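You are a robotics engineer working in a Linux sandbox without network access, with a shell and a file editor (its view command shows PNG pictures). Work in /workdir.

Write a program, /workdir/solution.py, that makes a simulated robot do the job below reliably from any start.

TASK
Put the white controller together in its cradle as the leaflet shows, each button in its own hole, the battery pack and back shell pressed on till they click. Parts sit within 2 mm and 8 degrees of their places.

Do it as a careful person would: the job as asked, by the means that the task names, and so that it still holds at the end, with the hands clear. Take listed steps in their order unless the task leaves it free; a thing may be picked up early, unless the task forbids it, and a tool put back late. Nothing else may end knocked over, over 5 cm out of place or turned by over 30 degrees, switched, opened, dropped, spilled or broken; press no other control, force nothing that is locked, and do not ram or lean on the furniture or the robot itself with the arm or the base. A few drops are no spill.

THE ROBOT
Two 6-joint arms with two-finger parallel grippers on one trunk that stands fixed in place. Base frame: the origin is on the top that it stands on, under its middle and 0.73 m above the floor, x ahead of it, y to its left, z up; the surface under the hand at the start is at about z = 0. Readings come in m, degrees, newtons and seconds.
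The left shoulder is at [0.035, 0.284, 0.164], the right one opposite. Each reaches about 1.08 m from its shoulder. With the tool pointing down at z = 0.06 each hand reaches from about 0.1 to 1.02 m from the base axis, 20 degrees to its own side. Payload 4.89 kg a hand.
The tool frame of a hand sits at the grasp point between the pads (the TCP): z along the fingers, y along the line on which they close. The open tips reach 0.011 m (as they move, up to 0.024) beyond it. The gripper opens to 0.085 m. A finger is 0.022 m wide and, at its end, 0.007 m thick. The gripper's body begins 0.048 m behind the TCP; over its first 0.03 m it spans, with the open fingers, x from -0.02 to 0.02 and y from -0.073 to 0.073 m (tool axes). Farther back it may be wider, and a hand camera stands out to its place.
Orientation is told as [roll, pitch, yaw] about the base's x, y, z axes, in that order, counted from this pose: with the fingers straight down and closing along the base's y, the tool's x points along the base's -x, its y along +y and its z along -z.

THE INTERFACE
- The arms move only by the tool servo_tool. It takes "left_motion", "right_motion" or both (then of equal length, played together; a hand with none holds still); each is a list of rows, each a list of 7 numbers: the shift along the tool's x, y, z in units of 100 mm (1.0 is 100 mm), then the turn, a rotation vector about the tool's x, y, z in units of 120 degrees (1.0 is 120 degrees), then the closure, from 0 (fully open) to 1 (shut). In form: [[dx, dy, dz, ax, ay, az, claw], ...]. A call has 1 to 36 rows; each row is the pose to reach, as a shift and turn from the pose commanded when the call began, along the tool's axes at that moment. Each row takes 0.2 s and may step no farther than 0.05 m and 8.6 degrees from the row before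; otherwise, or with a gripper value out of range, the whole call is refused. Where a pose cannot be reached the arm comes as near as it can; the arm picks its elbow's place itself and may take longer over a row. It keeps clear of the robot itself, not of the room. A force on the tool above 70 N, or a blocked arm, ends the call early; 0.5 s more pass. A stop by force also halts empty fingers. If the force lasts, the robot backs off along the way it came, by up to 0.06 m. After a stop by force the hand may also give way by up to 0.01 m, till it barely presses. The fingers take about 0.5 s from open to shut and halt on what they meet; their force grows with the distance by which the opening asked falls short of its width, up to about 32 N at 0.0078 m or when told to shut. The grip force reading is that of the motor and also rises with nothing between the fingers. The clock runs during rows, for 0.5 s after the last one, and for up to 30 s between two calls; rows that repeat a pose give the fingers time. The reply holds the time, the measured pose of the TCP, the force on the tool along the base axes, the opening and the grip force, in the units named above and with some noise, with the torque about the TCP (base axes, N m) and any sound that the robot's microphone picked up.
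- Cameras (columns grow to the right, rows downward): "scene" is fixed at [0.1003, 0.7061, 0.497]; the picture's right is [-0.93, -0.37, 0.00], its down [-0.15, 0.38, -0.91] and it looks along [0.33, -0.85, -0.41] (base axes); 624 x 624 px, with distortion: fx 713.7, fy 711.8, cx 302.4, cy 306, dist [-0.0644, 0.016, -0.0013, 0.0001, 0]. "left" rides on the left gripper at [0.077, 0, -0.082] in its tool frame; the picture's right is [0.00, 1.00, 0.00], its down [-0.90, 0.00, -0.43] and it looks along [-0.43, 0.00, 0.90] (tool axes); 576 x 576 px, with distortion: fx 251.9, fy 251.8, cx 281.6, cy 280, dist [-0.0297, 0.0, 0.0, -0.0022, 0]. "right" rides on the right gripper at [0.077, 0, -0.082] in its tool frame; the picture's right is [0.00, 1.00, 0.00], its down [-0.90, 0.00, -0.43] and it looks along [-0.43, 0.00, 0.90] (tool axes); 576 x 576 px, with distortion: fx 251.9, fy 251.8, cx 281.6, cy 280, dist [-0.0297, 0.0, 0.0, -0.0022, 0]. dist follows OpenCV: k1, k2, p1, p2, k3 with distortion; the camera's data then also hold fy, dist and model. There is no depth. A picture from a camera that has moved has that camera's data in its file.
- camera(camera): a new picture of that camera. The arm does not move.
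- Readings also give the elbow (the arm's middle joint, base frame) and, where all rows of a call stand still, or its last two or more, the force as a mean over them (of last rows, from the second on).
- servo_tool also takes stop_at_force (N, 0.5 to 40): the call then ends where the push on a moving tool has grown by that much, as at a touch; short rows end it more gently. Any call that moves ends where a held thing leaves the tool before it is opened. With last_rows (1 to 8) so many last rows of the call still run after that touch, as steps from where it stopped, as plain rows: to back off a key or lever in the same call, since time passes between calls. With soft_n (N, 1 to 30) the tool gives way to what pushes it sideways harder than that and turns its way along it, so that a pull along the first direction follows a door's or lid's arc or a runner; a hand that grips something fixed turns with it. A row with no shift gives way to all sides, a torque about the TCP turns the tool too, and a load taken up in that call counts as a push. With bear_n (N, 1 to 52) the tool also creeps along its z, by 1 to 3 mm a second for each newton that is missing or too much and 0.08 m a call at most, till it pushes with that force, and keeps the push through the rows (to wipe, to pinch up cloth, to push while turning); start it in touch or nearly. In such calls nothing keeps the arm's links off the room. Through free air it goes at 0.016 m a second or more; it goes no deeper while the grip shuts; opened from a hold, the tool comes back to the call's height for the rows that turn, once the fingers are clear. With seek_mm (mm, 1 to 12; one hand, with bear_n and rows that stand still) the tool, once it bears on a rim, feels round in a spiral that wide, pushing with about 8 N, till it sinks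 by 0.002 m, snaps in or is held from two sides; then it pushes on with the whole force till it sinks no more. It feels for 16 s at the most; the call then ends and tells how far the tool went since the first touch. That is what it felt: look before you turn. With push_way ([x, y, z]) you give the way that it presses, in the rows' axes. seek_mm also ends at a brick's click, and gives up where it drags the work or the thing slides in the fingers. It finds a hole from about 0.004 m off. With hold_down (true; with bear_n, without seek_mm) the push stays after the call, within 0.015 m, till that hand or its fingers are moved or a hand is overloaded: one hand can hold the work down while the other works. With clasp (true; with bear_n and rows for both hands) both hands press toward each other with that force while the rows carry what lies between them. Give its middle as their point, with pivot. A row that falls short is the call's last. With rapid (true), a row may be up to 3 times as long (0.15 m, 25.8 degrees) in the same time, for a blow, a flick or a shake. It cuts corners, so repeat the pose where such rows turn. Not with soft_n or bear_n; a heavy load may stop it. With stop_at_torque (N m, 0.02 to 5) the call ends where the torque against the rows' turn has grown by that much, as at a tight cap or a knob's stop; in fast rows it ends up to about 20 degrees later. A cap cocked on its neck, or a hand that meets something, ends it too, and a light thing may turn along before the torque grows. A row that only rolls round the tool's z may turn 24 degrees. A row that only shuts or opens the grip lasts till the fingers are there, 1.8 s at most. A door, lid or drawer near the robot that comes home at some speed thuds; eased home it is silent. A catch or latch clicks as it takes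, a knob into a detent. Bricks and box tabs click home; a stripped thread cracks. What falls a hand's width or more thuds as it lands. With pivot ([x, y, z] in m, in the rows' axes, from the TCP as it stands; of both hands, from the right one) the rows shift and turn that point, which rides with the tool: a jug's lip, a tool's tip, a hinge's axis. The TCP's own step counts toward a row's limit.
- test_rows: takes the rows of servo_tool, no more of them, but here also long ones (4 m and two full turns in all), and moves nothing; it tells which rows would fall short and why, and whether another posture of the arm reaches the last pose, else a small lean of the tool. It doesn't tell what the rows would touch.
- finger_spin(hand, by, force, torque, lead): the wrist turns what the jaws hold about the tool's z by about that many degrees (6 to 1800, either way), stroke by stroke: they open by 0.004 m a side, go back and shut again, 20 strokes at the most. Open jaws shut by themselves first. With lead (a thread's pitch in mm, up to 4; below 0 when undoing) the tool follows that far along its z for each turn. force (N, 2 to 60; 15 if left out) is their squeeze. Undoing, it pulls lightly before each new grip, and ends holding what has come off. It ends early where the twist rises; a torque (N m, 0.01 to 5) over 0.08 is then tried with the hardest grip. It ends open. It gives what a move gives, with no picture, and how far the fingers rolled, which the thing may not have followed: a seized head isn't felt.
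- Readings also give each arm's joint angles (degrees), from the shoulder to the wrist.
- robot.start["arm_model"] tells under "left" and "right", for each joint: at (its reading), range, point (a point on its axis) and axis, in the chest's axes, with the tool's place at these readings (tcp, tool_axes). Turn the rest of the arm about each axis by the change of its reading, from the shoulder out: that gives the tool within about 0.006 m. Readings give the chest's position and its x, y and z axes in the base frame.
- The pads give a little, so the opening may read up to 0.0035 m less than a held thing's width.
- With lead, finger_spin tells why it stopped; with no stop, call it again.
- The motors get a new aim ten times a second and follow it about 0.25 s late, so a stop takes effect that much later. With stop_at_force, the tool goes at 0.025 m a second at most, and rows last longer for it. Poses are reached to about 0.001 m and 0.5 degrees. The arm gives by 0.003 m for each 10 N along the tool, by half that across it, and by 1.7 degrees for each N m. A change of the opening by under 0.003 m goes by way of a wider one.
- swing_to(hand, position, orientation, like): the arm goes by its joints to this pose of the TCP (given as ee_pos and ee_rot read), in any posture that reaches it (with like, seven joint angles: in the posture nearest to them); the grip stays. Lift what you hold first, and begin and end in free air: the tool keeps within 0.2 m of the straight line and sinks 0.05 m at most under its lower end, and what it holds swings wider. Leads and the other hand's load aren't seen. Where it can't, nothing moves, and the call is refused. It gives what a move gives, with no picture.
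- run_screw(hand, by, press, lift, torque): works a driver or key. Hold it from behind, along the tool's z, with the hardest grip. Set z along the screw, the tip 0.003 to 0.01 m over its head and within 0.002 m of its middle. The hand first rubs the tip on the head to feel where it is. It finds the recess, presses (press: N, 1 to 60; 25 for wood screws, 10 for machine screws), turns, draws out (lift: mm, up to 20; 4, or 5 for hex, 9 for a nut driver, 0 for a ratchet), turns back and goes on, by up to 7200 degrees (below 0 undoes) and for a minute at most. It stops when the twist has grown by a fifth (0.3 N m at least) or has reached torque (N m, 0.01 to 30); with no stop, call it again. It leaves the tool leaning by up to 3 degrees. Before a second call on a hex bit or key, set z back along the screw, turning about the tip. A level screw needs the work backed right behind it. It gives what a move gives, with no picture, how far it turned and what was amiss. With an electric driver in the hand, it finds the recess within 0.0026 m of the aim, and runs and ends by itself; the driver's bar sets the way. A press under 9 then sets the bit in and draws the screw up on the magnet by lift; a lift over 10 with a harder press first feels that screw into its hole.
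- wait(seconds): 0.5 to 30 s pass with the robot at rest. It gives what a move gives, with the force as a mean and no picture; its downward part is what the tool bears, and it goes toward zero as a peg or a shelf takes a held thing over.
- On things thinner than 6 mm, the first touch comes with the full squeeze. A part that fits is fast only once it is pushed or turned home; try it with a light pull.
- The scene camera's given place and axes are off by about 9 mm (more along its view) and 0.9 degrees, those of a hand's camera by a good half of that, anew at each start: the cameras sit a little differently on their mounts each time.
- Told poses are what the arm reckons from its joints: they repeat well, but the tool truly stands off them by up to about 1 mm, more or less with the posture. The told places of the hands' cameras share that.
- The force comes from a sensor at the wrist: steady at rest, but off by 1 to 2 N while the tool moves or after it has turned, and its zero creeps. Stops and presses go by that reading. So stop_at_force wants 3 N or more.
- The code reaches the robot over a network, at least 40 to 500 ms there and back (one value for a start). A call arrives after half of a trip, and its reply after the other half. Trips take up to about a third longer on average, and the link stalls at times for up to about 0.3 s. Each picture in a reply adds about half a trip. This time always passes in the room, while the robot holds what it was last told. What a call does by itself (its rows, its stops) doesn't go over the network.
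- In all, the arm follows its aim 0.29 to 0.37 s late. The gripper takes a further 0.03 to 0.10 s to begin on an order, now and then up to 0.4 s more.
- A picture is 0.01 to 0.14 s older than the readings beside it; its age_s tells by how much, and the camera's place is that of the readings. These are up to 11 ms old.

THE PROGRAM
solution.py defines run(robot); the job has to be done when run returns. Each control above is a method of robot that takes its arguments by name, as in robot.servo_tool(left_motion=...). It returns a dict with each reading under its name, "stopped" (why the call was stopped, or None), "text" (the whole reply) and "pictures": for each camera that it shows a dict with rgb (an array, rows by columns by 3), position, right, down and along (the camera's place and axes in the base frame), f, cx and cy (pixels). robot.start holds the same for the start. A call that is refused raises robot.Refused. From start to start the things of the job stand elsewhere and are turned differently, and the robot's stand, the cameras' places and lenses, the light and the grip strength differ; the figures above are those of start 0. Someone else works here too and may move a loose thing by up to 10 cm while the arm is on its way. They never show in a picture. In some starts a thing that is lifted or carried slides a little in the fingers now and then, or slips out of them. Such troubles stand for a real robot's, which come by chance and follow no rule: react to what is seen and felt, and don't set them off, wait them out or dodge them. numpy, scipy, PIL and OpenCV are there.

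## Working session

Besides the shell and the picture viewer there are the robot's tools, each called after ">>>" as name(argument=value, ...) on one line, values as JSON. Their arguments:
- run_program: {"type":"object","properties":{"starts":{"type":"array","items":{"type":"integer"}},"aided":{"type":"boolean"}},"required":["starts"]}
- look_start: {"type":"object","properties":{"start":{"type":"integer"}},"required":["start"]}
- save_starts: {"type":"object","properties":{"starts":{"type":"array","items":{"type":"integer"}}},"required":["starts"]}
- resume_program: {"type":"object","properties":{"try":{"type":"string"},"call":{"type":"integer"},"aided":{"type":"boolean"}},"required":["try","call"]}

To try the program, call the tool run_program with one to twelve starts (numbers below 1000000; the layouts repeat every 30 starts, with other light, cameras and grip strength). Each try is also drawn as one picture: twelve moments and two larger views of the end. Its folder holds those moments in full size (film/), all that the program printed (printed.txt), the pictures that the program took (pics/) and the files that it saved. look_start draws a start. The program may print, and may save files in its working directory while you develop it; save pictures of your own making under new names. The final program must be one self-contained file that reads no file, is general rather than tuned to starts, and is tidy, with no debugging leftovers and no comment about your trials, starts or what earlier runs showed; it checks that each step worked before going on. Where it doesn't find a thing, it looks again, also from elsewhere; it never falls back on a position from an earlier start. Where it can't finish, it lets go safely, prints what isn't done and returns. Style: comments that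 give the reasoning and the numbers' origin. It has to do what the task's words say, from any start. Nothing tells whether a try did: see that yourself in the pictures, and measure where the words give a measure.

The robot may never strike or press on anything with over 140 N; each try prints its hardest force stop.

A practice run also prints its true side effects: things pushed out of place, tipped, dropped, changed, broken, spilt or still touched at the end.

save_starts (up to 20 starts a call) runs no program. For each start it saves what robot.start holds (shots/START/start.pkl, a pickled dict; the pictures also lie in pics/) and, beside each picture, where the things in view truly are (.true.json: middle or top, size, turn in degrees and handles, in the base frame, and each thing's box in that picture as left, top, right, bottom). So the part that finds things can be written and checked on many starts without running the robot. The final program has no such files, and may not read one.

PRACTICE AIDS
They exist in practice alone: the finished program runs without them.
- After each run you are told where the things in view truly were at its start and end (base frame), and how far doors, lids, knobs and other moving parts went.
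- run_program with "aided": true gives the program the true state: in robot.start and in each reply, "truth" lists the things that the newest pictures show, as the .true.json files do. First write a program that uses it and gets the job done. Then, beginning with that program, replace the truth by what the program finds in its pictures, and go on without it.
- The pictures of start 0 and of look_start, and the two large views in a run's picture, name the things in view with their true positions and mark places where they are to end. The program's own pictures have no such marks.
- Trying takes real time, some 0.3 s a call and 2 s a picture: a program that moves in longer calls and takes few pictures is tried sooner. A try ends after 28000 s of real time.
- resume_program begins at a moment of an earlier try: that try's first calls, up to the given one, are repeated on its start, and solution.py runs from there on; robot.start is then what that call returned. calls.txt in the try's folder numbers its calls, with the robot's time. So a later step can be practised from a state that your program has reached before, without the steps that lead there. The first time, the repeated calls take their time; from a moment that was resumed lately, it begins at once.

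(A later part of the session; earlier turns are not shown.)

```bash
cd /workdir; cat src/m5_kinds.py src/m6_fit.py
```

```text
# ------------------------------------------------------------------------- parts

def colour(hues=(-190, 190), saturations=(0.25, 9), levels=(-9, 9)):
    return hues, saturations, levels


# The limits lie midway between the materials' measured tones.
WOOD, FELT, NEUTRAL = colour((-75, -35), (0.17, 0.62)), colour((-166, -135), (0.25, 0.58)), colour(saturations=(-1, 0.2))
PINK, PURPLE, BLUE, TEAL = colour((-25, 35)), colour((35, 82)), colour((92, 166)), colour((168, 196))
ORANGE, YELLOW, BRASS = colour((-71, -25), (0.6, 9)), colour((-100, -71), (0.5, 9)), colour((-122, -66), (0.58, 9))
GREEN = colour((-160, -130), (0.55, 9))
BLACK, GREY, STEEL, WHITE = (colour(saturations=(-1, most), levels=levels) for most, levels in
                             ((0.19, (-9, -0.7)), (0.17, (-1.5, 0.05)), (0.22, (-0.9, 9)), (0.14, (-0.6, 9))))


def levelled(up):
    """The least turn that makes a direction point up."""
    axis = np.cross(up, (0, 0, 1)) if abs(up[2]) < 1 - 1e-9 else np.array([1.0, 0, 0])
    return twist(np.r_[0, 0, 0, unit(axis) * arccos(up[2])])


def spread(*axes):
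    """All combinations of values along some axes, each given as (span to either side, count) or as 0."""
    return np.array(list(product(*(np.linspace(-axis[0], *axis) if axis else [0.0] for axis in axes))))


def pinch(axis, middle, size):
    """Two opposite faces that the pads can take, as the box between them; a round piece's faces are lines."""
    R = {"x": turn("z", 90), "y": np.eye(4), "z": turn("x", 90)}[axis]
    return shift(*middle) @ R, abs(np.array(size) @ R[:3, :3])


class Grip:
    """One pinch, taken from one direction: tool poses in the part's frame, deeper or more aside, and their costs."""

    def __init__(self, width, tools, costs):
        self.width, self.tools, self.costs = width, tools, costs


def within_pad(points, width):
    """How far points of the tool frame lie inside the pads' outline, whose corners are rounded by 4 mm."""
    out = np.stack([abs(points[..., 0]) - 7, points[..., 2] - tip_reach(width) + 4], -1)
    return 4 - norm(np.maximum(out, 0), axis=-1) - np.minimum(out.max(-1), 0)


@dataclass(eq=False)
class Kind:
    """A sort of part."""

    name: str
    solid: Solid
    colours: dict  # each with the share of the part's picture that it takes up
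    pinches: list
    seats: list
    entry: float  # how far above its seat it meets its guides
    drop: float  # from how far above its seat the guides take it home
    turns: int = 1  # in how many turns about its z it is the same
    axis: int = None  # the axis about which it is round
    rests: tuple = ()  # (tilt, side) of each way in which it lies on a flat top, besides upright
    sides: tuple = ()  # to which sides it may lean on an edge, by any angle
    twins: tuple = ()  # rotation vectors after which it looks much the same
    clicks: bool = False

    def all_round(self, tilt, side, step=15):
        span = 360 if tilt % 180 else 360 // self.turns
        return np.array([turn("z", yaw) @ turn("y", tilt) @ turn("z", side) for yaw in range(0, span, step)])

    @cached_property
    def resting(self):
        return [self.all_round(*rest) for rest in [(0, 0), *self.rests]]

    @cached_property
    def leaning(self):
        return [self.all_round(tilt, side) for tilt in (25, 55, 110, 150) for side in self.sides]

    @cached_property
    def alike(self):
        return np.array([turn("z", 360 * k / self.turns) for k in range(self.turns)])

    @cached_property
    def skin(self):
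        return self.solid.skin(np.clip(self.solid.radius / 12, 1.5, 4.0))

    def middle(self, T):
        return point_of(T, self.solid.middle)

    def apart(self, A, B):
        """The distance and the angle between two poses, as far as its shape tells them apart."""
        if self.axis is None:
            angle = angle_between(A @ self.alike, B).min()
        else:
            angle = arccos((A @ self.alike)[:, :3, self.axis] @ B[:3, self.axis]).min()
        return norm(self.middle(A) - self.middle(B)), angle

    @cached_property
    def grips(self):
        grips = []
        for (frame, (wide, width, high)), swing, half in product(self.pinches, range(0, 360, 15), (0, 180)):
            offsets = spread((16, 9), 0, (6, 13))
            tools = frame @ turn("y", swing) @ turn("z", half) @ shift(z=-tip_reach(width))
            tools = np.array([tools @ shift(*offset) for offset in offsets])
            faces = placed(inv(tools) @ frame, spread((wide / 2, 9), 0, (high / 2, 9)))
            hold = within_pad(faces, width).max(1)
            skin = placed(inv(tools), self.skin)
            fouled = ((abs(skin[..., 1]) > width / 2 + 0.6) & (within_pad(skin, width) > -0.7)).any(1)
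            costs = 0.8 * np.maximum(0, 5.5 - hold) ** 1.3 + 0.05 * hold + 0.1 * abs(offsets[:, 0])
            good = [k for k in np.argsort(costs) if hold[k] > 1.9 and not fouled[k]]
            if good:
                grips.append(Grip(width, tools[good], costs[good]))
        return grips


OVER = ((180, 0, 0), (0, 180, 0), (0, 0, 180))
BUTTONS = [Kind(name + " button", BUTTON, {tone: 0.8},
                [pinch("y", (0, 0, 13.6), (0, 12.4, 8)), pinch("y", (0, 0, 5.4), (0, 9.7, 8))],
                [shift(*hole, 26.5)], entry=9.5, drop=4, turns=24, axis=2,
                rests=((90, 0), (81, 0), (180, 0)), sides=(0,), twins=OVER[:1])
           for (name, hole), tone in zip(BUTTON_HOLES.items(), (PINK, PURPLE, TEAL, ORANGE))]
THUMB_STICK = Kind("thumb stick", STICK, {BLACK: 0.9},
                   [pinch("y", (0, 0, 23.8), (0, 11, 8.6)), pinch("y", (0, 0, 2.6), (0, 17, 2.8))],
                   [shift(*hole, 16.3) for hole in STICK_HOLES], entry=18, drop=4, turns=24, axis=2,
                   rests=((77, 0), (129, 0), (180, 0)), sides=(0,))
CROSS_PAD = Kind("cross pad", CROSS, {GREY: 0.9},
                 [(turn("z", yaw) @ frame, size) for frame, size in [pinch("y", (0, 0, 13.8), (0, 12, 8.3))]
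                  for yaw in (0, 22.5, 45, 67.5)] + [pinch("y", (0, 0, 4.7), (8, 23.4, 7.3))],
                 [shift(*CROSS_HOLE, 26.7)], entry=8.5, drop=3, turns=4,
                 rests=((66, 0), (64, 45), (180, 0)), sides=(0, 45), twins=[(0, 0, a) for a in range(15, 90, 15)])
SHOULDER_KEY = Kind("shoulder key", KEY, {BLUE: 0.8},
                    [pinch("x", (3.25, 0, 6.9), (8.9, 29, 11.5)), pinch("z", (3.2, 0, 6.35), (7, 27, 12.7)),
                     pinch("y", (0, 0, 6.7), (2.4, 35, 12)), pinch("y", (4.5, 0, 6.9), (6.5, 29, 11.5))],
                    [shift(41.3, y, FLOOR) for y in (48, -48)], entry=14, drop=3,
                    rests=((90, 0), (90, 180), (180, 0)), sides=range(0, 360, 60), twins=OVER)
RUMBLE_MOTOR = Kind("rumble motor", MOTOR, {BRASS: 0.3, STEEL: 0.45},
                    [pinch("y", (0, 0, 9), (18, 18, 0)), pinch("x", (0, 0, 9), (27, 10, 10))],
                    [shift(-47, y, FLOOR) for y in (56, -56)], entry=8, drop=4.5, turns=2, axis=0,
                    rests=((90, 0),), sides=(0,))
CIRCUIT_BOARD = Kind("circuit board", CIRCUIT, {GREEN: 0.6},
                     [pinch("x", (19, 0, 6.3), (13, 14, 9.4))],  # taken the other way it would droop
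                     [shift(6, 0, 45)], entry=7, drop=2, twins=OVER[2:])
BATTERY_PACK = Kind("battery pack", BATTERY, {YELLOW: 0.8},
                    [pinch("y", (0, 0, 5), (30, 46, 10)), pinch("x", (0, 0, 5), (30, 46, 10))],
                    [shift(1, 0, 46.6)], entry=3.5, drop=1, turns=2,
                    rests=((90, 0), (180, 0)), sides=range(0, 180, 45), twins=OVER[:1], clicks=True)
BACK_SHELL = Kind("back shell", BACK, {WHITE: 0.9},
                  [pinch("x", (-1, 0, 17.8), (40, 54, 6.8)), pinch("y", (-1, 0, 17.8), (40, 54, 6.8))],
                  [shift(0, 0, RIM)], entry=5.5, drop=2, clicks=True)
# Steps 2 to 7 of the leaflet; step 1, the front shell in the cradle, is done.
STEPS = [BUTTONS, [THUMB_STICK, CROSS_PAD], [SHOULDER_KEY, RUMBLE_MOTOR], [CIRCUIT_BOARD], [BATTERY_PACK], [BACK_SHELL]]


# ---------------------------------------------------- fitting shapes to pictures

def seen_edges(view, solid, T, screens):
    """A solid's visible edges: points, pixels, outward normals, and which are outline rather than crease."""
    at, along, n1, n2 = solid.edges
    eye = point_of(inv(T), view.eye)
    front1, front2 = (((eye - at) * n).sum(1) > 0 for n in (n1, n2))
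    keep = (front1 != front2) | (front1 & ((n1 * n2).sum(1) < 0.8))
    at, along, out = at[keep], along[keep], unit(n1 + n2)[keep]
    keep = ~solid.hides(eye, at + 0.03 * out, 0.0) & view.shows(placed(T, at + 0.3 * out), screens)
    at, along, out = at[keep], along[keep], out[keep]
    across = unit(np.cross(along, at - eye))
    beside = at + 0.3 * across * np.sign((across * out).sum(1, keepdims=True))
    outline = ~solid.hides(eye, eye + 4 * (beside - eye), 0.0)
    points = placed(T, at)
    return (points, *view.normals(points, along @ T[:3, :3].T, out @ T[:3, :3].T), outline)


def springs(shifts=7.0, tilts=22.0, yaw=22.0):
    """The stiffness that lets a fit stray from its start by about so many mm and degrees."""
    return np.diag(np.array([shifts, shifts, shifts, tilts, tilts, yaw], float) ** -2)


class Fit:
    """A pose, how well its edges match (0.3 by chance, 0.5 to 1 if right), and their information."""

    def __init__(self, pose, score=0.0, information=np.zeros((6, 6))):
        self.pose, self.score, self.information = pose, score, information

    @property
    def doubt(self):
        """How many mm the place may be off, in the direction in which it is least sure."""
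        return np.sqrt(np.linalg.eigvalsh(inv(self.information[:3, :3] + 1e-4 * np.eye(3)))[-1])


class Matcher:
    """Finds one kind of part in some views."""

    # Shade and glints change brightness, so a change of colour counts for more.
    CONTRAST = np.array([[0.33, 0.33, 0.33], [1.2, -1.2, 0], [0.6, 0.6, -1.2]], np.float32)

    def __init__(self, kind, views, screens=()):
        self.kind, self.solid, self.views, self.screens = kind, kind.solid, views, screens
        self.evidence = []  # from -1 (backdrop) to 1 (the part's colour); 0 where it may be either or is hidden
        for view in views:
            own, other = np.max([view.likeness(tone) for tone in kind.colours], 0), view.backdrop
            self.evidence.append((own - other + 0.2 * (1 - own) * (1 - other)) * ~view.behind_hands)

    def _edges(self, T, reach):
        """For the edge points of all views: how their pixels move with the pose, and the steps found across them."""
        rows = []
        for view, evidence in zip(self.views, self.evidence):
            points, pixels, normals, outline = seen_edges(view, self.solid, T, self.screens)
            if len(points):
                change, offsets = steps_across(view.rgb, pixels, normals, reach)
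                inside, outside = (sample(evidence, pixels[:, None] + normals[:, None] * (offsets + side)[:, None])
                                   for side in (-2.5, 2.5))
                suits = np.where(outline[:, None], np.clip(0.3 + 0.45 * inside - 0.25 * outside, 0.05, 1), 0.5)
                strength = np.tanh(norm(change @ self.CONTRAST.T, axis=-1) / 40)
                moves = pixel_moves(view.slopes(points, normals), points - point_of(T, self.solid.middle))
                rows.append((moves, strength, suits, outline))
        return rows and (offsets, *(np.concatenate(column) for column in zip(*rows)))

    def refine(self, T, reaches, stiffness=springs()):
        """Lays the part's edges on those in the pictures, searching so many pixels in each round."""
        start, fit = T @ shift(*self.solid.middle), Fit(T)
        for reach in reaches:
            if not (edges := self._edges(T, reach)):
                return Fit(T)
            offsets, moves, strength, suits, outline = edges
            offset, peak = best_step(strength, offsets, reach, suits)
            weights = np.tanh(peak * 8) * (0.5 + 0.5 * outline)
            now = T @ shift(*self.solid.middle)
            step, information = solve_edges(moves, offset, weights, reach / 2, stiffness, difference(start, now))
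            T = twist(step, now[:3, 3]) @ T
            # Creases are often faint, so they only add what they score above chance.
            matched = weights * np.exp(-(offset / 0.9) ** 2) - 0.1 * ~outline
            fit = Fit(T, matched.sum() / (outline.sum() + 5), information)
        return fit

    def shuffle(self, T, steps):
        """The pose after that of the steps (shift and turn about its middle) which meets most edges."""
        if not (edges := self._edges(T, 30)):
            return T
        offsets, moves, strength, suits, outline = edges
        met = cv2.blur(np.tanh(strength * suits * 4) * (0.4 + 0.6 * outline[:, None]), (5, 1))
        columns = np.clip(np.rint((steps @ moves.T - offsets[0]) * 2).astype(int), 0, len(offsets) - 1)
        return twist(steps[met[np.arange(len(met)), columns].sum(1).argmax()], point_of(T, self.solid.middle)) @ T

    def agreement(self, T):
        """From 0 to 1, how far the part's colours are there where this pose puts it."""
        points = placed(T, self.kind.skin[::3])
        pixels = [view.project(points)[view.shows(points, self.screens)].astype(int) for view in self.views]
        shares = [sum(view.likeness(tone)[p[:, 1], p[:, 0]].sum() for view, p in zip(self.views, pixels)) / share
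                  for tone, share in self.kind.colours.items()]
        return min(1.0, min(shares) / (1 + sum(map(len, pixels))))

    def overlay(self, groups, near, reach):
        """For each group of orientations, poses near a place, in the order in which they cover the evidence."""
        cell, half = self.solid.radius / 16, 21
        size = half + int(1.8 * reach / cell) + 1
        steps = np.arange(-reach, reach + 0.01, min(cell, 3.0))
        grid = np.stack(np.meshgrid(steps, steps, steps), -1).reshape(-1, 3) + near
        patches, likely = [], 0
        for view, evidence in zip(self.views, self.evidence):
            # Each picture is laid on a plane square to its sight line, so that all have one scale.
            sight = view.eye - near
            axes = levelled(unit(sight))[:2, :3]
            pixels = view.project(np.stack(np.mgrid[-size:size + 1, -size:size + 1], -1) * cell @ axes + near)
            patch = sample(evidence, pixels) * ((pixels > 0) & (pixels < view.size)).all(-1)

            def flat(points, sight=sight, axes=axes):
                return (points - near) @ axes.T / (1 - (points - near) @ sight / (sight @ sight))[..., None] / cell

            cells = np.clip(np.rint(flat(grid)).astype(int) + size - half, 0, 2 * (size - half))
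            likely = likely + cv2.GaussianBlur(patch, (0, 0), 6)[tuple((cells + half).T)]
            patches.append((patch, flat, cells))
        keep = np.argsort(-likely)[:4000]

        def covered(R):
            T, score = shift(*grid[keep[0]]) @ R @ shift(*-self.solid.middle), 0
            for patch, flat, cells in patches:
                corners = flat(placed(T, self.solid.corners)) - flat(grid[keep[0]]) + half
                pattern = np.zeros((2 * half + 1,) * 2, np.float32)
                for piece in np.split(np.rint(corners[:, ::-1] * 16).astype(np.int32), self.solid.splits):
                    cv2.fillConvexPoly(pattern, cv2.convexHull(piece), 1.0, shift=4)
                score = score + cv2.matchTemplate(patch, pattern, cv2.TM_CCORR)[tuple(cells[keep].T)]
            return Fit(shift(*grid[keep[score.argmax()]] - grid[keep[0]]) @ T, score.max())

        return [best_first(map(covered, group)) for group in groups]

    def settle(self, T, tilts):
        """Refines a rough pose: first its place, then all of it."""
        far = self.solid.radius / 3
        T = self.shuffle(T, spread((far, 9), (far, 9), (min(far, 8), 5), 0, 0, (8, 5)))
        T = self.refine(T, (5, 4), springs(tilts=min(tilts, 3.0), yaw=6.0)).pose
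        return self.refine(T, (4, 3, 2.5, 2), springs(tilts=tilts))

    def twins(self, T, stiffness):
        return [self.refine(T @ twist(np.r_[0.0, 0, 0, twin], self.solid.middle), (4, 3, 2.5, 2), stiffness)
                for twin in self.kind.twins]

    def lying(self, near, reach, relief):
        """Fits of a part that lies near a place, any way up; the most likely first."""
        kind, level = self.kind, 0.03
        groups = self.overlay(kind.resting + kind.leaning, near, reach)
        resting = best_first(self.settle(group[0].pose, level) for group in groups[:len(kind.resting)])
        leaning = best_first(group[0] for group in groups[len(kind.resting):])[:3]
        leaning = best_first(self.settle(fit.pose, 22.0) for fit in [resting[0], *leaning])
        # Turned over or round, a part looks much the same, so the best fits' twins are tried too.
        for fits, tilts in ((resting, level), (leaning, 22.0)):
            fits += self.twins(fits[0].pose, springs(tilts=tilts))
        for fit in leaning:
            fit.score -= 0.03  # what a free tilt gains from noise alone
        for fit in resting + leaning:
            sunk, afloat = (relief.room(fit.pose[None], kind.skin, margin)[0] for margin in (-2.0, 2.0))
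            fit.score -= 0.02 * np.clip(max(-sunk, afloat) - 2, 0, 12)
        return best_first(resting + leaning)


def best_first(fits):
    return sorted(fits, key=lambda fit: -fit.score)


def backdrop(view, leaflet):
    """From 0 to 1, how well each pixel's colour is explained by what is fixed there."""
    board = view.cover(BOARD_TILES, np.eye(4))
    fittings = sum(view.cover(solid, np.eye(4)) for solid in (HOLDERS, SHELL_FLOOR, SHELL_WALLS))
    paper = view.cover(LEAFLET, leaflet) * grown(view.cover(SHEET, leaflet), 40) + view.cover(SHEET, leaflet)
    return np.max([view.likeness(WOOD) * grown(1 - board, 4), view.likeness(FELT) * grown(board, 4),
                   view.likeness(NEUTRAL) * grown(fittings + paper, 2)], 0)


def find_leaflet(views):
    """The leaflet's pose: it stands beyond the work board and faces it; its sheet is white and the table is not."""
    def on_sheet(ys, zs):
        return np.array([(0.53 * z, y, z) for y in ys for z in zs])

    def whiteness(poses, points):
        at = placed(poses, points)
        votes = [sample(white, view.project(at)) for view, white in zip(views, whites)]
        return np.sum(votes, 0).sum(1)

    whites = []
    for view in views:
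        white = (view.likeness(WHITE) - view.likeness(WOOD) - view.likeness(FELT)) * ~view.behind_hands
        whites.append(np.pad(white[1:-1, 1:-1], 1))
    best, across, up = np.array([205.0, 0.0, 0.0]), np.arange(-200, 201, 10), np.arange(5, 100, 6)
    for span, band in (((36, 200, 8), 12), ((9, 20, 2), 4), ((3, 5, 0.6), 2)):
        grid = best + spread(*zip(span, (9, 21, 7)))
        poses = np.array([shift(x, y) @ turn("z", yaw) for x, y, yaw in grid])
        inside, outside = (np.vstack([part for d in (side * band / 3, side * band) for part in (
            on_sheet((d - 210, 210 - d), up), on_sheet(across, [d]) if d > 0 else box([d], across, [0]))])
            for side in (1, -1))
        best = grid[(whiteness(poses, inside) - whiteness(poses, outside)).argmax()]
    return shift(*best[:2]) @ turn("z", best[2]) @ shift(-2.3)  # the card's dark edge lies before the white


class Chart:
    """Several views laid together on the bench, to spot colours in."""

    CELL = 2.5

    def __init__(self, views, relief):
        x, y = np.meshgrid(np.arange(-300, 340, self.CELL), np.arange(-540, 540, self.CELL), indexing="ij")
        self.points = np.stack([x, y, 0 * x], -1)
        self.points[..., 2] = np.minimum(relief.under(self.points), FLOOR) + 9  # about a part's middle
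        self.open = relief.under(self.points, -4.0) < 55
        self.views, self.pixels, self.weights = views, [], []
        for view in views:
            pixels = view.project(self.points).astype(np.float32)
            sight = view.eye - self.points
            clear = sample(np.pad(~view.behind_hands[1:-1, 1:-1], 1).astype(np.float32), pixels)
            self.pixels.append(pixels)
            self.weights.append(np.float32(clear * (250 * sight[..., 2] / (sight ** 2).sum(-1)) ** 3))  # near and steep

    def spots(self, kind, free):
        """Yields (strength, place) where a patch of the part's size and colours stands out, the strongest first."""
        size = (np.prod(np.ptp(kind.solid.corners, axis=0)[:2])) ** 0.5 / self.CELL
        strength = 1.0
        for tone, share in kind.colours.items():
            seen = sum(w * sample(view.likeness(tone) * (1 - view.backdrop), pixels)
                       for view, pixels, w in zip(self.views, self.pixels, self.weights)) / (sum(self.weights) + 0.02)
            patch, around = (cv2.GaussianBlur(seen, (0, 0), factor * size) for factor in (0.3, 0.9))
            strength = np.minimum(strength, (patch - 1.2 * around) / share)
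        strength = strength * self.open * free
        while strength.max() > 0.06:
            cell = np.unravel_index(strength.argmax(), strength.shape)
            yield strength[cell], self.points[cell]
            strength[norm(self.points[..., :2] - self.points[cell][:2], axis=-1) < size * self.CELL] = 0

    def best_views(self, place):
        cell = tuple(np.rint((place - self.points[0, 0])[:2] / self.CELL).astype(int))
        weights = np.array([weight[cell] for weight in self.weights])
        return [self.views[k] for k in np.argsort(-weights)[:3] if weights[k] >= 0.02 * weights.max()]
```

```bash
cd /workdir; cat src/m7_bench.py src/x_trace.py dev/build.sh
```

```text
# --------------------------------------------------------------- what lies where

class Part:
    def __init__(self, kind):
        self.kind = kind
        self.pose = None  # None while it is in a hand or has to be looked for
        self.in_hand = None  # its pose in the tool frame
        self.seat = None  # the number of the seat that it was seen to sit in
        self.last_seen = None

    @property
    def middle(self):
        return self.kind.middle(self.pose)

    def lose(self, place):
        self.pose = self.in_hand = self.seat = None
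        self.last_seen = place


class Bench:
    """Keeps track of the parts, by looking."""

    # Large and gaudy parts are told first; those that could be taken for one another compete.
    RIVALS = [[BACK_SHELL], [CIRCUIT_BOARD], [SHOULDER_KEY], BUTTONS, [BATTERY_PACK, RUMBLE_MOTOR, CROSS_PAD, THUMB_STICK]]
    # Where the left camera is aimed, to see the work board and what is round it, and then the rest of the bench.
    NEAR = [(130, 90), (130, 300), (-70, 300), (-100, 110)]
    FAR = [(-130, 30), (-170, 200), (-80, 420), (100, 440), (250, 330), (170, 180), (0, 170), (0, 20)]

    def __init__(self, rig):
        self.rig, self.space = rig, rig.space
        self.parts = [Part(kind) for step in STEPS for kind in step for _ in kind.seats]
        self.barren = []  # (kind, place) where a close look found no such part
        self.overview = []

    def bodies(self, but=None):
        return [(part.kind.solid, part.pose) for part in self.parts if part is not but and part.pose is not None]

    def relief(self, but=None):
        return Relief(self.bodies(but), self.space.fixed)

    def screens(self, but=None):
        fixed = [(solid, np.eye(4), -0.3) for solid in (BOARD, HOLDERS, SHELL_FLOOR, SHELL_RIBS, SHELL_WALLS)]
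        return fixed + [(LEAFLET, self.space.leaflet, -1.0)] + [(solid, T, 0.0) for solid, T in self.bodies(but)]

    def missing(self, kind):
        return [part for part in self.parts if part.kind is kind and part.pose is None and part.in_hand is None]

    def snap(self, arm):
        view = View(arm, self.rig.robot.camera(camera=arm.side)["pictures"][arm.side])
        trace_view(view, self)
        if self.space.leaflet is not None:
            view.backdrop = backdrop(view, self.space.leaflet)
        return view

    def gauged(self, view):
        """The view with its camera placed by the shell's edges, which takes out the arm's own error."""
        held = [(arm.load.kind.solid, arm.pose @ arm.load.in_hand, 3.0) for arm in self.rig.arms if arm.load]
        share, _ = gauge(view, 1.0, held + [(solid, T, 1.0) for solid, T in self.bodies()])
        trace('gauged', view.arm.side, share, point_of(view.pose @ inv(inv(view.arm.frame) @ view.told @ view.arm.mount), (0, 0, 45)) - (0, 0, 45))
        if share < 0.6:
            view.reckon()
        return view

    def look(self, arms, targets, distance, slant, views=(), screens=(), beside=False):
        """A picture of some points by the better placed of these arms, from another side than the given views."""
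        targets = np.atleast_2d(targets).astype(float)
        taken = [unit(view.eye - targets.mean(0)) for view in views]
        options = []
        for arm in arms:
            poses, costs = self.rig.viewpoints(arm, targets, distance, slant, taken, screens, beside)
            options += [(cost + arm.foreign(targets[0]), arm, T) for T, cost in list(zip(poses, costs))[:16:4]]
        for _, arm, T in sorted(options, key=lambda option: option[0]):
            if self.rig.go(arm, T, OPEN) if beside else self.rig.travel(arm, T, OPEN):
                return self.snap(arm)
        raise Setback("no camera can be brought to look at ({:.0f}, {:.0f})".format(*targets[0]))

    def take_bearings(self):
        """Finds the shell, calibrates both cameras on it, and finds the leaflet and the parts."""
        rig = self.rig
        for arm in rig.arms:
            rig.slide(arm, shift(z=max(0, 340 - arm.pose[2, 3])) @ arm.pose, 40)  # above the 265 mm leaflet
        for aside, lean in ((210, 10), (150, 20), (280, 20), (210, 0)):
            for arm in rig.arms:
                rig.travel(arm, arm.mirror @ shift(300, -aside, 340) @ arm.mirror @ turn("y", lean) @ TOOL_DOWN)
                rig.slide(arm, shift(z=-70) @ arm.pose, 40)
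            first = [self.snap(arm) for arm in rig.arms]
            share, frame = max(map(spot_shell, first), key=lambda found: found[0])
            if share > 0.62:  # 0.8 of the edges fit on the shell, 0.4 on anything else
                break
        else:
            raise Setback("the front shell is not to be seen")
        for view in first:
            view.arm.frame = frame
            view.reckon()
            view.arm.white = white_of([view])
        self.space.furnish(find_leaflet(first) @ shift(-12))  # nearer, by what the uncalibrated cameras may err
        for arm in rig.arms:
            views, sightings = [], []
            for slant in (10, 58, 58, 58, 35, 45, 20):
                views.append(self.look([arm], (-10, 0, 40), 145, slant, views))
                share, information = gauge(views[-1], 24.0)
                if share > 0.7:
                    sightings.append((views[-1], information))
                    misfit = calibrate(arm, sightings)
                    trace('calib', arm.side, share, misfit, arm.frame[:3, 3])
                    if len(sightings) >= 4:
                        break
            else:
                raise Setback(f"the {arm.side} camera could not be calibrated on the shell")
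            arm.white = white_of([view for view, _ in sightings])
        self.overview = self.sweep(self.NEAR) + [view.renewed() for view in first]
        self.space.furnish(find_leaflet(self.overview))
        for view in self.overview:
            view.backdrop = backdrop(view, self.space.leaflet)
        self.identify(self.overview)

    def sweep(self, places, slant=12):
        return [self.look([arm], (x, -y * arm.mirror[1, 1], 10), 250, slant)
                for arm in self.rig.arms[::-1] for x, y in places]

    def identify(self, views):
        """Gives the missing parts their poses, as far as these views show them."""
        chart = Chart(views, self.space.fixed)
        feet = [point_of(inv(arm.frame) @ arm.mirror, share * arm.shoulder) for arm in self.rig.arms for share in (0, 1)]
        for kinds in self.RIVALS:
            relief, found = self.relief(), []
            for kind in filter(self.missing, kinds):
                free = relief.under(chart.points) == self.space.fixed.under(chart.points)
                free &= chart.points[..., 0] > feet[0][0]  # behind the robot's feet the table ends
                for place, radius in [*zip(feet, (75, 82) * 2), *((place, 15) for each, place in self.barren if each is kind)]:
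                    free &= norm((chart.points - place)[..., :2], axis=-1) > radius
                for _, place in islice(chart.spots(kind, free), 2 * len(self.missing(kind)) + 2):
                    matcher = Matcher(kind, chart.best_views(place), self.screens())
                    fit = matcher.lying(place, 8 + kind.solid.radius / 5, relief)[0]
                    found.append((fit.score * matcher.agreement(fit.pose) ** 0.5, kind, fit.pose))
            for merit, kind, pose in sorted(found, key=lambda each: -each[0]):
                taken = any(solid.distance(point_of(inv(T), kind.middle(pose))) < 2 for solid, T in self.bodies())
                if merit > 0.3 and not taken and self.missing(kind):
                    self.missing(kind)[0].pose = pose
                    trace_part('identified %.2f' % merit, kind, pose, self)

    def search(self, part):
        """Looks for a missing part: round where it was last seen, then all over the bench, then from other sides."""
        def around(offsets):
            return [self.look(self.rig.arms, (*(part.last_seen[:2] + offset), 15), 230, 15) for offset in offsets]

        rounds = [lambda: self.sweep(self.NEAR), lambda: self.sweep(self.FAR), lambda: self.sweep(self.NEAR + self.FAR, 40)]
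        if part.last_seen is not None:
            rounds = [lambda: around([(0, 0)]), lambda: around([(70, 0), (-50, 70), (-50, -70)]), *rounds]
        for views in rounds:
            self.identify(views())
            if part.pose is not None:
                return
        self.barren.clear()
        raise Setback(f"the {part.kind.name} is nowhere to be seen")

    def measure(self, part):
        """Finds a part's pose exactly, with close pictures until one way of lying clearly fits best."""
        if part.pose is None:
            self.search(part)
        kind, views, screens, relief = part.kind, [], self.screens(part), self.relief(part)
        targets = placed(part.pose, kind.solid.middle + 0.3 * np.ptp(kind.solid.corners, axis=0) * spread(*[(1, 2)] * 3))
        # The cross pad's arms show only from low down, under its disc.
        for slant in (62, 62, 62, 30) if kind is CROSS_PAD else (45, 45, 20, 55):
            views.append(self.look(self.rig.arms, targets, 75 + kind.solid.radius, slant, views, screens))
            if norm(part.middle[:2]) < 110:
                self.gauged(views[-1])
            if len(views) > 1:
                best, *others = Matcher(kind, views, screens).lying(part.middle, 8 + kind.solid.radius / 8, relief)
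                rival = max([fit.score for fit in others if kind.apart(fit.pose, best.pose)[1] > 12], default=0)
                agreement = Matcher(kind, views[-1:], screens).agreement(best.pose)
                trace_part('measured %d score %.2f rival %.2f agree %.2f' % (len(views), best.score, rival, agreement), kind, best.pose, self)
                if agreement < 0.1 or best.score > max(0.55, rival + 0.04):
                    break
        if agreement < 0.3 or best.score < 0.45:
            self.barren.append((kind, part.middle))
            part.lose(part.middle)
            raise Setback(f"the {kind.name} is not where it was seen")
        part.pose = best.pose
        if kind is RUMBLE_MOTOR:
            part.pose = part.pose @ twist(np.r_[0, 0, 0, np.degrees(np.arctan2(-part.pose[2, 1], part.pose[2, 2])), 0, 0], kind.solid.middle)

    def measure_held(self, arm):
        """Measures the part in a hand with that hand's camera and the other's."""
        part, kind = arm.load, arm.load.kind
        guess = arm.pose @ part.in_hand
        views = [self.snap(arm)]
        low = placed(guess, kind.solid.middle * (1, 1, 0.5) + spread((3, 2), (3, 2), 0))
        views.append(self.look([arm.other], low, 130 + kind.solid.radius / 2, 58, views, views[0].hand_screens()[:1], beside=True))
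        if norm(guess[:2, 3]) < 110:
            views = [self.gauged(view) for view in views]
        matcher = Matcher(kind, views)
        # Between the pads a part can only slide along them and swivel.
        axes = np.kron(np.eye(2), arm.pose[:3, :3])
        stiffness = axes @ np.diag(np.array([5.0, 1.0, 5.0, 0.5, 10.0, 10.0 if kind is CROSS_PAD else 0.5]) ** -2) @ axes.T
        slid = matcher.shuffle(guess, spread((6, 9), 0, (6, 9), 0, (24, 9), 0) @ axes.T)
        fits = best_first(matcher.refine(T, (4, 3, 2.5, 2, 2), stiffness) for T in (guess, slid))
        if kind is CROSS_PAD:
            fits[0].score += 0.02
            fits = best_first(fits + matcher.twins(fits[0].pose, stiffness))
        trace('held', kind.name, [round(f.score, 2) for f in fits], 'doubt %.2f' % fits[0].doubt, 'moved', difference(fits[0].pose @ shift(*kind.solid.middle), guess @ shift(*kind.solid.middle)) @ axes, 'gap %.1f' % arm.gap)
        trace_part('held', kind, fits[0].pose, self)
        if fits[0].score < 0.42:
            raise Setback(f"the {kind.name} cannot be made out in the fingers")
        part.in_hand = inv(arm.pose) @ fits[0].pose

    def check(self, part, pose, arm):
        """Looks whether a part that was let go lies where it was put."""
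        kind = part.kind
        top = point_of(pose, kind.solid.middle * (1, 1, 2))
        views = [self.snap(arm)]
        if norm(point_of(arm.other.pose, CAMERA_MOUNT[:3, 3]) - top) < 300:
            views.append(self.snap(arm.other))
        part.pose = pose
        matcher = Matcher(kind, [self.gauged(view) for view in views], self.screens(part))
        fit = matcher.refine(pose, (5, 4, 3, 2.5, 2), springs(3.0, 3.0, 0.1 if kind is CROSS_PAD else 3.0))
        trace('check', kind.name, 'score %.2f doubt %.2f agree %.2f' % (fit.score, fit.doubt, matcher.agreement(fit.pose)), difference(fit.pose @ shift(*kind.solid.middle), pose @ shift(*kind.solid.middle)))
        trace_part('check', kind, fit.pose, self)
        if fit.score > 0.45 and matcher.agreement(fit.pose) > 0.3:
            part.pose = fit.pose
            return True
        return False


import pickle, time, traceback
np.set_printoptions(suppress=True, linewidth=200, precision=2)
_T = dict(t=0, truth=None, n=0, t0=time.time())
def trace(*a):
    with open('log.txt', 'a') as f: print('%4.0f/%4.0f' % (_T['t'], time.time() - _T['t0']), *[('%.2f' % x if isinstance(x, float) else np.array(x) if isinstance(x, (list, tuple)) else x) for x in a], file=f)
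def trace_reply(arm, r):
    _T['t'] = r.get('time_s', 0)
    if r['stopped']: trace('  stopped', arm.side, r['stopped'][:90], arm.force)
    for l in r['text'].split('\n'):
        if any(w in l for w in ('sound', 'click', 'thud', 'heard')): trace('  HEARD', l)
def trace_view(v, bench):
    p = dict(_T['pic']); p['rgb'] = cv2.imencode('.png', p['rgb'])[1]; a = v.arm
    with open('views.pkl', 'ab') as f:
        pickle.dump(dict(n=_T['n'], side=a.side, pic=p, told=a.told, gap=a.gap, other=a.other.told, ogap=a.other.gap, truth=_T['truth'], leaflet=bench.space.leaflet,
                         cal={b.side: (b.frame, b.mount, b.white) for b in (a, a.other)}, parts=[(q.pose, q.in_hand, q.seat) for q in bench.parts],
                         loads={b.side: b.load and bench.parts.index(b.load) for b in (a, a.other)}), f)
    trace('  pic', _T['n'], a.side); _T['n'] += 1
def trace_part(text, kind, pose, bench):
    m = kind.middle(pose); F = inv(bench.rig.arms[0].frame); more = ''
    ts = [t for t in _T['truth'] or [] if t['name'] == kind.name]
    if ts:
        t = min(ts, key=lambda t: norm(point_of(F, np.array(t['centre']) * 1000) - m))
        more = 'TRUE err %s tilt %s yaw %s' % ((m - point_of(F, np.array(t['centre']) * 1000)).round(1), t.get('tilt', 0), t['yaw'])
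    trace(text, kind.name, m.round(1), 'tilt %.0f yaw %.0f' % (arccos(pose[2, 2]), np.degrees(np.arctan2(-pose[1, 1], -pose[0, 1]))), more)
def trace_plan(*a):
    if a: _T['plan'] = a; return
    take, put, cost, site = _T['plan']
    trace('plan', take.arm.side, 'w %.0f' % take.width, 'costs %.1f %.1f %.1f' % (take.cost, put.cost, cost), 'open %.0f %.0f' % (take.opening, put.opening), 'lean %.0f %.0f' % (arccos(-take.tool[2, 2]), arccos(-put.tool[2, 2])), 'seat', site.seat)
class _Spy:
    def __init__(s, r): s._r = r
    def __getattr__(s, k): return getattr(s._r, k)
    def camera(s, camera):
        r = s._r.camera(camera=camera); _T['truth'] = r.get('truth'); _T['pic'] = r['pictures'][camera]; return r
    def test_rows(s, **k):
        r = s._r.test_rows(**k)
        if 'fall short' in r['text']: trace('  test_rows:', list(k), r['text'][:300].replace('\n', ' '))
        return r
_run = run
def run(robot):
    pickle.dump({k: v for k, v in robot.start.items() if k != 'pictures'}, open('start.pkl', 'wb'))
    try: _run(_Spy(robot))
    except Exception: trace(traceback.format_exc()); print(traceback.format_exc()[-300:])
    trace('END')
#!/bin/bash
# build.sh        -> dev/sol.py (no traces)   build.sh dev -> solution.py with traces   build.sh final -> solution.py clean
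cd /workdir/src; cat m[0-9]*.py | grep -vE '^\s*trace(_[a-z]+)?\(' > /workdir/dev/sol.py
cat m[0-9]*.py x_trace.py > /workdir/dev/solt.py
[ "$1" = dev ] && cp /workdir/dev/solt.py /workdir/solution.py
[ "$1" = final ] && cp /workdir/dev/sol.py /workdir/solution.py
exit 0
```

```bash
cd /workdir; cat src/m8_job.py
```

```text
# ------------------------------------------------------------------------ the job

@dataclass
class Stance:
    """Where a hand stands to take or to let go a part, and how wide its fingers may open there."""

    cost: float
    arm: Arm = None
    tool: np.ndarray = None
    opening: float = 0.0
    width: float = 0.0


@dataclass
class Site:
    """Poses of a part that are all as good, what stands round them, and how the hand may meet it there."""

    poses: np.ndarray
    relief: Relief
    lean: float = 56.0
    drop: float = 0.0  # how far above them it may be let go
    seat: int = None


class Job:
    # From roomy to tight: the gap beside an open finger, the margin round it, and what that costs.
    FITS = ((6.0, 2.0, 0.0), (3.5, 1.0, 0.8), (2.0, 0.5, 2.5))
    ATTEMPTS = 10

    def __init__(self, robot):
        self.rig = Rig(robot)
        self.space = self.rig.space
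        self.bench = Bench(self.rig)

    # Planning

    def stances(self, arm, grip, site, limit=np.inf):
        """The best stance at a site for each of a grip's tool poses."""
        best = [Stance(np.inf)] * len(grip.tools)
        first = site.poses @ grip.tools[0]
        lean = arccos(-first[:, 2, 2])
        costs = (lean / 18) ** 1.5 + 8 * abs(first[:, 2, 1])
        ks = np.flatnonzero((lean < site.lean) & (costs < limit))
        ks = ks[self.space.usable(arm, first[ks])]
        costs[ks] += 0.3 * arm.effort(first[ks])
        for k in ks[np.argsort(costs[ks])]:
            tools = site.poses[k] @ grip.tools
            for gap, margin, price in self.FITS:
                js = np.flatnonzero([stance.cost > costs[k] + price for stance in best])
                shut, wide = gripper(round(grip.width)), gripper(round(grip.width + 2 * gap))
                raised = np.zeros(len(tools))
                for points, aside, under in ((wide.fingers.corners, margin, 0.7), (wide.finger_points, margin, 0.7),
                                             (shut.finger_points, margin, 0.7), (wide.body_points, 6.0, 3.0)):
                    raised[js] = np.maximum(raised[js], under - site.relief.room(tools[js], points, aside))
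                    js = js[raised[js] <= site.drop]
                for j in js:
                    cost = costs[k] + price + 0.8 * raised[j]
                    if cost < best[j].cost:
                        best[j] = Stance(cost, arm, shift(z=raised[j]) @ tools[j], grip.width + 2 * gap, grip.width)
        return best

    def free_places(self, kind, relief):
        """On each half of the work board, a place to stand a part with room for the hand round it."""
        level = (abs(relief.height[::8, ::8] - BOARD_TOP) < 0.1, relief.height[::8, ::8] < BOARD_TOP + 0.1)
        footing, room = (cv2.distanceTransform(mask.astype(np.uint8), cv2.DIST_L2, 5) * 8 * Relief.CELL for mask in level)
        xy = np.stack(np.indices(room.shape), -1) * 8 * Relief.CELL + Relief.LOW
        for side in (1, -1):
            merit = np.minimum(room - kind.solid.radius, 35) - 0.1 * norm(xy - (0, 190 * side), axis=-1)
            merit[(footing < min(kind.solid.radius + 15, 70)) | (room < kind.solid.radius) | (xy[..., 1] * side < 100)] = -np.inf
            if merit.max() > -np.inf:
                yield xy.reshape(-1, 2)[merit.argmax()]

    def sites(self, part, relief, due):
        """Yields where to take a part, as lists of sites: to a seat, else upright onto the board, else nearer to upright."""
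        kind = part.kind
        if due:
            filled = [other.seat for other in self.bench.parts if other.kind is kind]
            yield [Site(T @ kind.alike, relief, 26.0, kind.drop, k) for k, T in enumerate(kind.seats) if k not in filled]
        places = list(self.free_places(kind, relief))
        for rest in [(0, 0), *kind.rests]:
            turned = kind.all_round(*rest, 30) @ shift(*-kind.solid.middle)
            turned = (turned[:, None] @ kind.alike).reshape(-1, 4, 4)
            height = BOARD_TOP - placed(turned[0], kind.solid.corners)[:, 2].min()
            yield [Site(shift(*place, height) @ turned, relief, drop=0.5 if rest == (0, 0) else 2.0) for place in places]

    def plan(self, part, due):
        """How to take a part so that it can be put where it is best wanted; None if there is no room for the fingers."""
        relief = self.bench.relief(part)
        if relief.room(part.pose[None], part.kind.skin, -1.0) < self.space.fixed.room(part.pose[None], part.kind.skin, -1.0) - 3:
            return None  # another part lies over it
        here = Site(part.pose @ part.kind.alike, relief)
        for sites in self.sites(part, relief, due):
            least, choice = np.inf, None
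            for arm, grip in product(sorted(self.rig.arms, key=lambda arm: arm.foreign(part.middle)),
                                     sorted(part.kind.grips, key=lambda grip: grip.tools[0, 2, 2])):
                limit = least - arm.foreign(part.middle) - grip.costs[0]
                takes = self.stances(arm, grip, here, limit)
                limit -= min(take.cost for take in takes) if np.isfinite(limit) else 0
                for site in sites if any(take.arm for take in takes) else ():
                    for take, put, cost in zip(takes, self.stances(arm, grip, site, limit), grip.costs):
                        if take.cost + put.cost + cost + arm.foreign(part.middle) < least:
                            least, choice = take.cost + put.cost + cost + arm.foreign(part.middle), take
                            trace_plan(take, put, cost, site)
            if choice:
                return choice
        return None

    # Handling

    def take(self, part, stance):
        rig, arm, kind = self.rig, stance.arm, part.kind
        trace_plan()
        if not rig.travel(arm, rig.above(arm, stance.tool, stance.opening), stance.opening, [stance.tool]):
            raise Setback(f"no free way to the {kind.name}")
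        # It may have been moved meanwhile.
        matcher = Matcher(kind, [self.bench.snap(arm)], self.bench.screens(part))
        fit = matcher.refine(part.pose, (5, 4, 3, 2), np.diag([0.1, 0.1, 1e4, 1e4, 1e4, 1e4]))
        moved = fit.pose[:2, 3] - part.pose[:2, 3]
        trace('recheck', 'score %.2f agree %.2f' % (fit.score, matcher.agreement(fit.pose)), moved)
        if matcher.agreement(fit.pose) < 0.1:
            part.lose(part.middle)
        if part.pose is None or fit.score < 0.35 or norm(moved) > 2.5:
            raise Setback(f"the {kind.name} no longer lies as it did")
        short = rig.lower(arm, shift(*moved) @ stance.tool)
        if short > 2.5:
            raise Setback(f"the fingers met something {short:.0f} mm before the {kind.name}")
        rig.fingers(arm, 0)
        trace('shut', arm.gap, stance.width, arm.force)
        if abs(arm.gap - stance.width) > 2.5:
            gap = arm.gap
            rig.fingers(arm, stance.opening)
            raise Setback(f"the fingers shut to {gap:.0f} mm, not on the {kind.name}'s {stance.width:.0f}")
        part.in_hand, part.pose, part.seat, arm.load = inv(arm.pose) @ fit.pose, None, None, part
        rig.rise(arm)

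    def best_put(self, arm, sites):
        grip = Grip(arm.gap, inv(arm.load.in_hand)[None], [0.0])
        return min(((self.stances(arm, grip, site)[0], site) for site in sites), key=lambda pair: pair[0].cost,
                   default=(Stance(np.inf), None))

    def deliver(self, arm, due):
        """Puts the held part in its seat if the grip allows it, or else on the work board."""
        rig, part = self.rig, arm.load
        for sites in self.sites(part, self.bench.relief(), due):
            stance, site = self.best_put(arm, sites)
            for _ in range(3):
                if not stance.arm or not rig.travel(arm, rig.above(arm, stance.tool), then=[stance.tool]):
                    break
                self.bench.measure_held(arm)
                stance, _ = self.best_put(arm, [site])
                if stance.arm and angle_between(stance.tool, arm.pose) < 12:
                    return self.put(stance, site)
        raise Setback(f"there is no way to put the {part.kind.name} down")

    def put(self, stance, site):
        rig, arm, part, kind = self.rig, stance.arm, stance.arm.load, stance.arm.load.kind
        goal = stance.tool
        rig.slide(arm, rig.above(arm, goal))
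        if site.seat is not None:
            rig.lower(arm, shift(z=kind.entry + 2) @ goal, 0.0)
            short = rig.lower(arm, goal, kind.entry + 1, 8.0)
            if short > kind.drop + 0.5:
                rig.rise(arm)
                raise Setback(f"the {kind.name} stopped {short:.1f} mm above its seat")
        else:
            rig.lower(arm, goal)
        pose = site.poses[angle_between(site.poses, arm.pose @ part.in_hand).argmin()]
        part.in_hand, part.pose, arm.load = None, pose, None
        rig.fingers(arm, stance.opening)
        rig.rise(arm)
        if site.seat is not None:
            if kind.clicks:
                self.press(arm, part)
            rig.slide(arm, shift(z=15) @ arm.pose, opening=OPEN)
            if self.bench.check(part, pose, arm):
                self.judge(part)

    def press(self, arm, part):
        """Presses on the middle of a part with the shut fingers."""
        rig = self.rig
        top = point_of(part.pose, (0, 0, part.kind.solid.corners[:, 2].max()))
        tool = levelled(-arm.pose[:3, 2]) @ arm.pose
        tool[:3, 3] = top + (0, 0, tip_reach(0))
        rig.slide(arm, shift(z=12) @ arm.pose)
        rig.slide(arm, shift(z=6) @ tool, opening=0)
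        rig.lower(arm, shift(z=-2) @ tool, 6.0, 4.0)
        for force in (8, 14, 20, 28):
            reply = rig.run(arm, [arm.pose] * 5, bear_n=force)
            trace('press', force, arm.force, arm.pose[2, 3] - tool[2, 3], reply['text'])
        rig.slide(arm, shift(z=8) @ tool, 4.0)

    @staticmethod
    def judge(part):
        """Notes in which seat a measured part sits. The task's 2 mm and 8 degrees, less what the pictures may err."""
        misses = [part.kind.apart(part.pose, seat) for seat in part.kind.seats]
        part.seat = next((k for k, (distance, angle) in enumerate(misses) if distance < 1.5 and angle < 6), None)
        trace('JUDGE', part.kind.name, part.seat, min(misses))

    def advance(self, part):
        """One move towards having a part in its seat."""
        holder = next((arm for arm in self.rig.arms if arm.load), None)
        if holder is None:
            self.bench.measure(part)
            self.judge(part)
            if part.seat is not None:
                return
            chosen, stance = part, self.plan(part, True)
            if stance is None:
                raise Setback(f"there is no room to take the {part.kind.name}")
            self.take(chosen, stance)
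            holder = stance.arm
        self.deliver(holder, holder.load is part)

    def recover(self):
        for arm in self.rig.arms:
            if arm.load is not None and arm.gap < 3:
                arm.load.lose(arm.pose[:3, 3])
                arm.load = None
            self.rig.rise(arm)

    def assemble(self):
        self.bench.take_bearings()
        for step in STEPS:
            for part in [part for part in self.bench.parts if part.kind in step]:
                for _ in range(self.ATTEMPTS):
                    try:
                        trace('=== advance', part.kind.name)
                        self.advance(part)
                    except Setback as setback:
                        trace('!!! SETBACK', setback)
                        self.recover()
                    if part.seat is not None:
                        break
                else:
                    raise Setback(f"the {part.kind.name} is not in place")


def run(robot):
    Job(robot).assemble()
```

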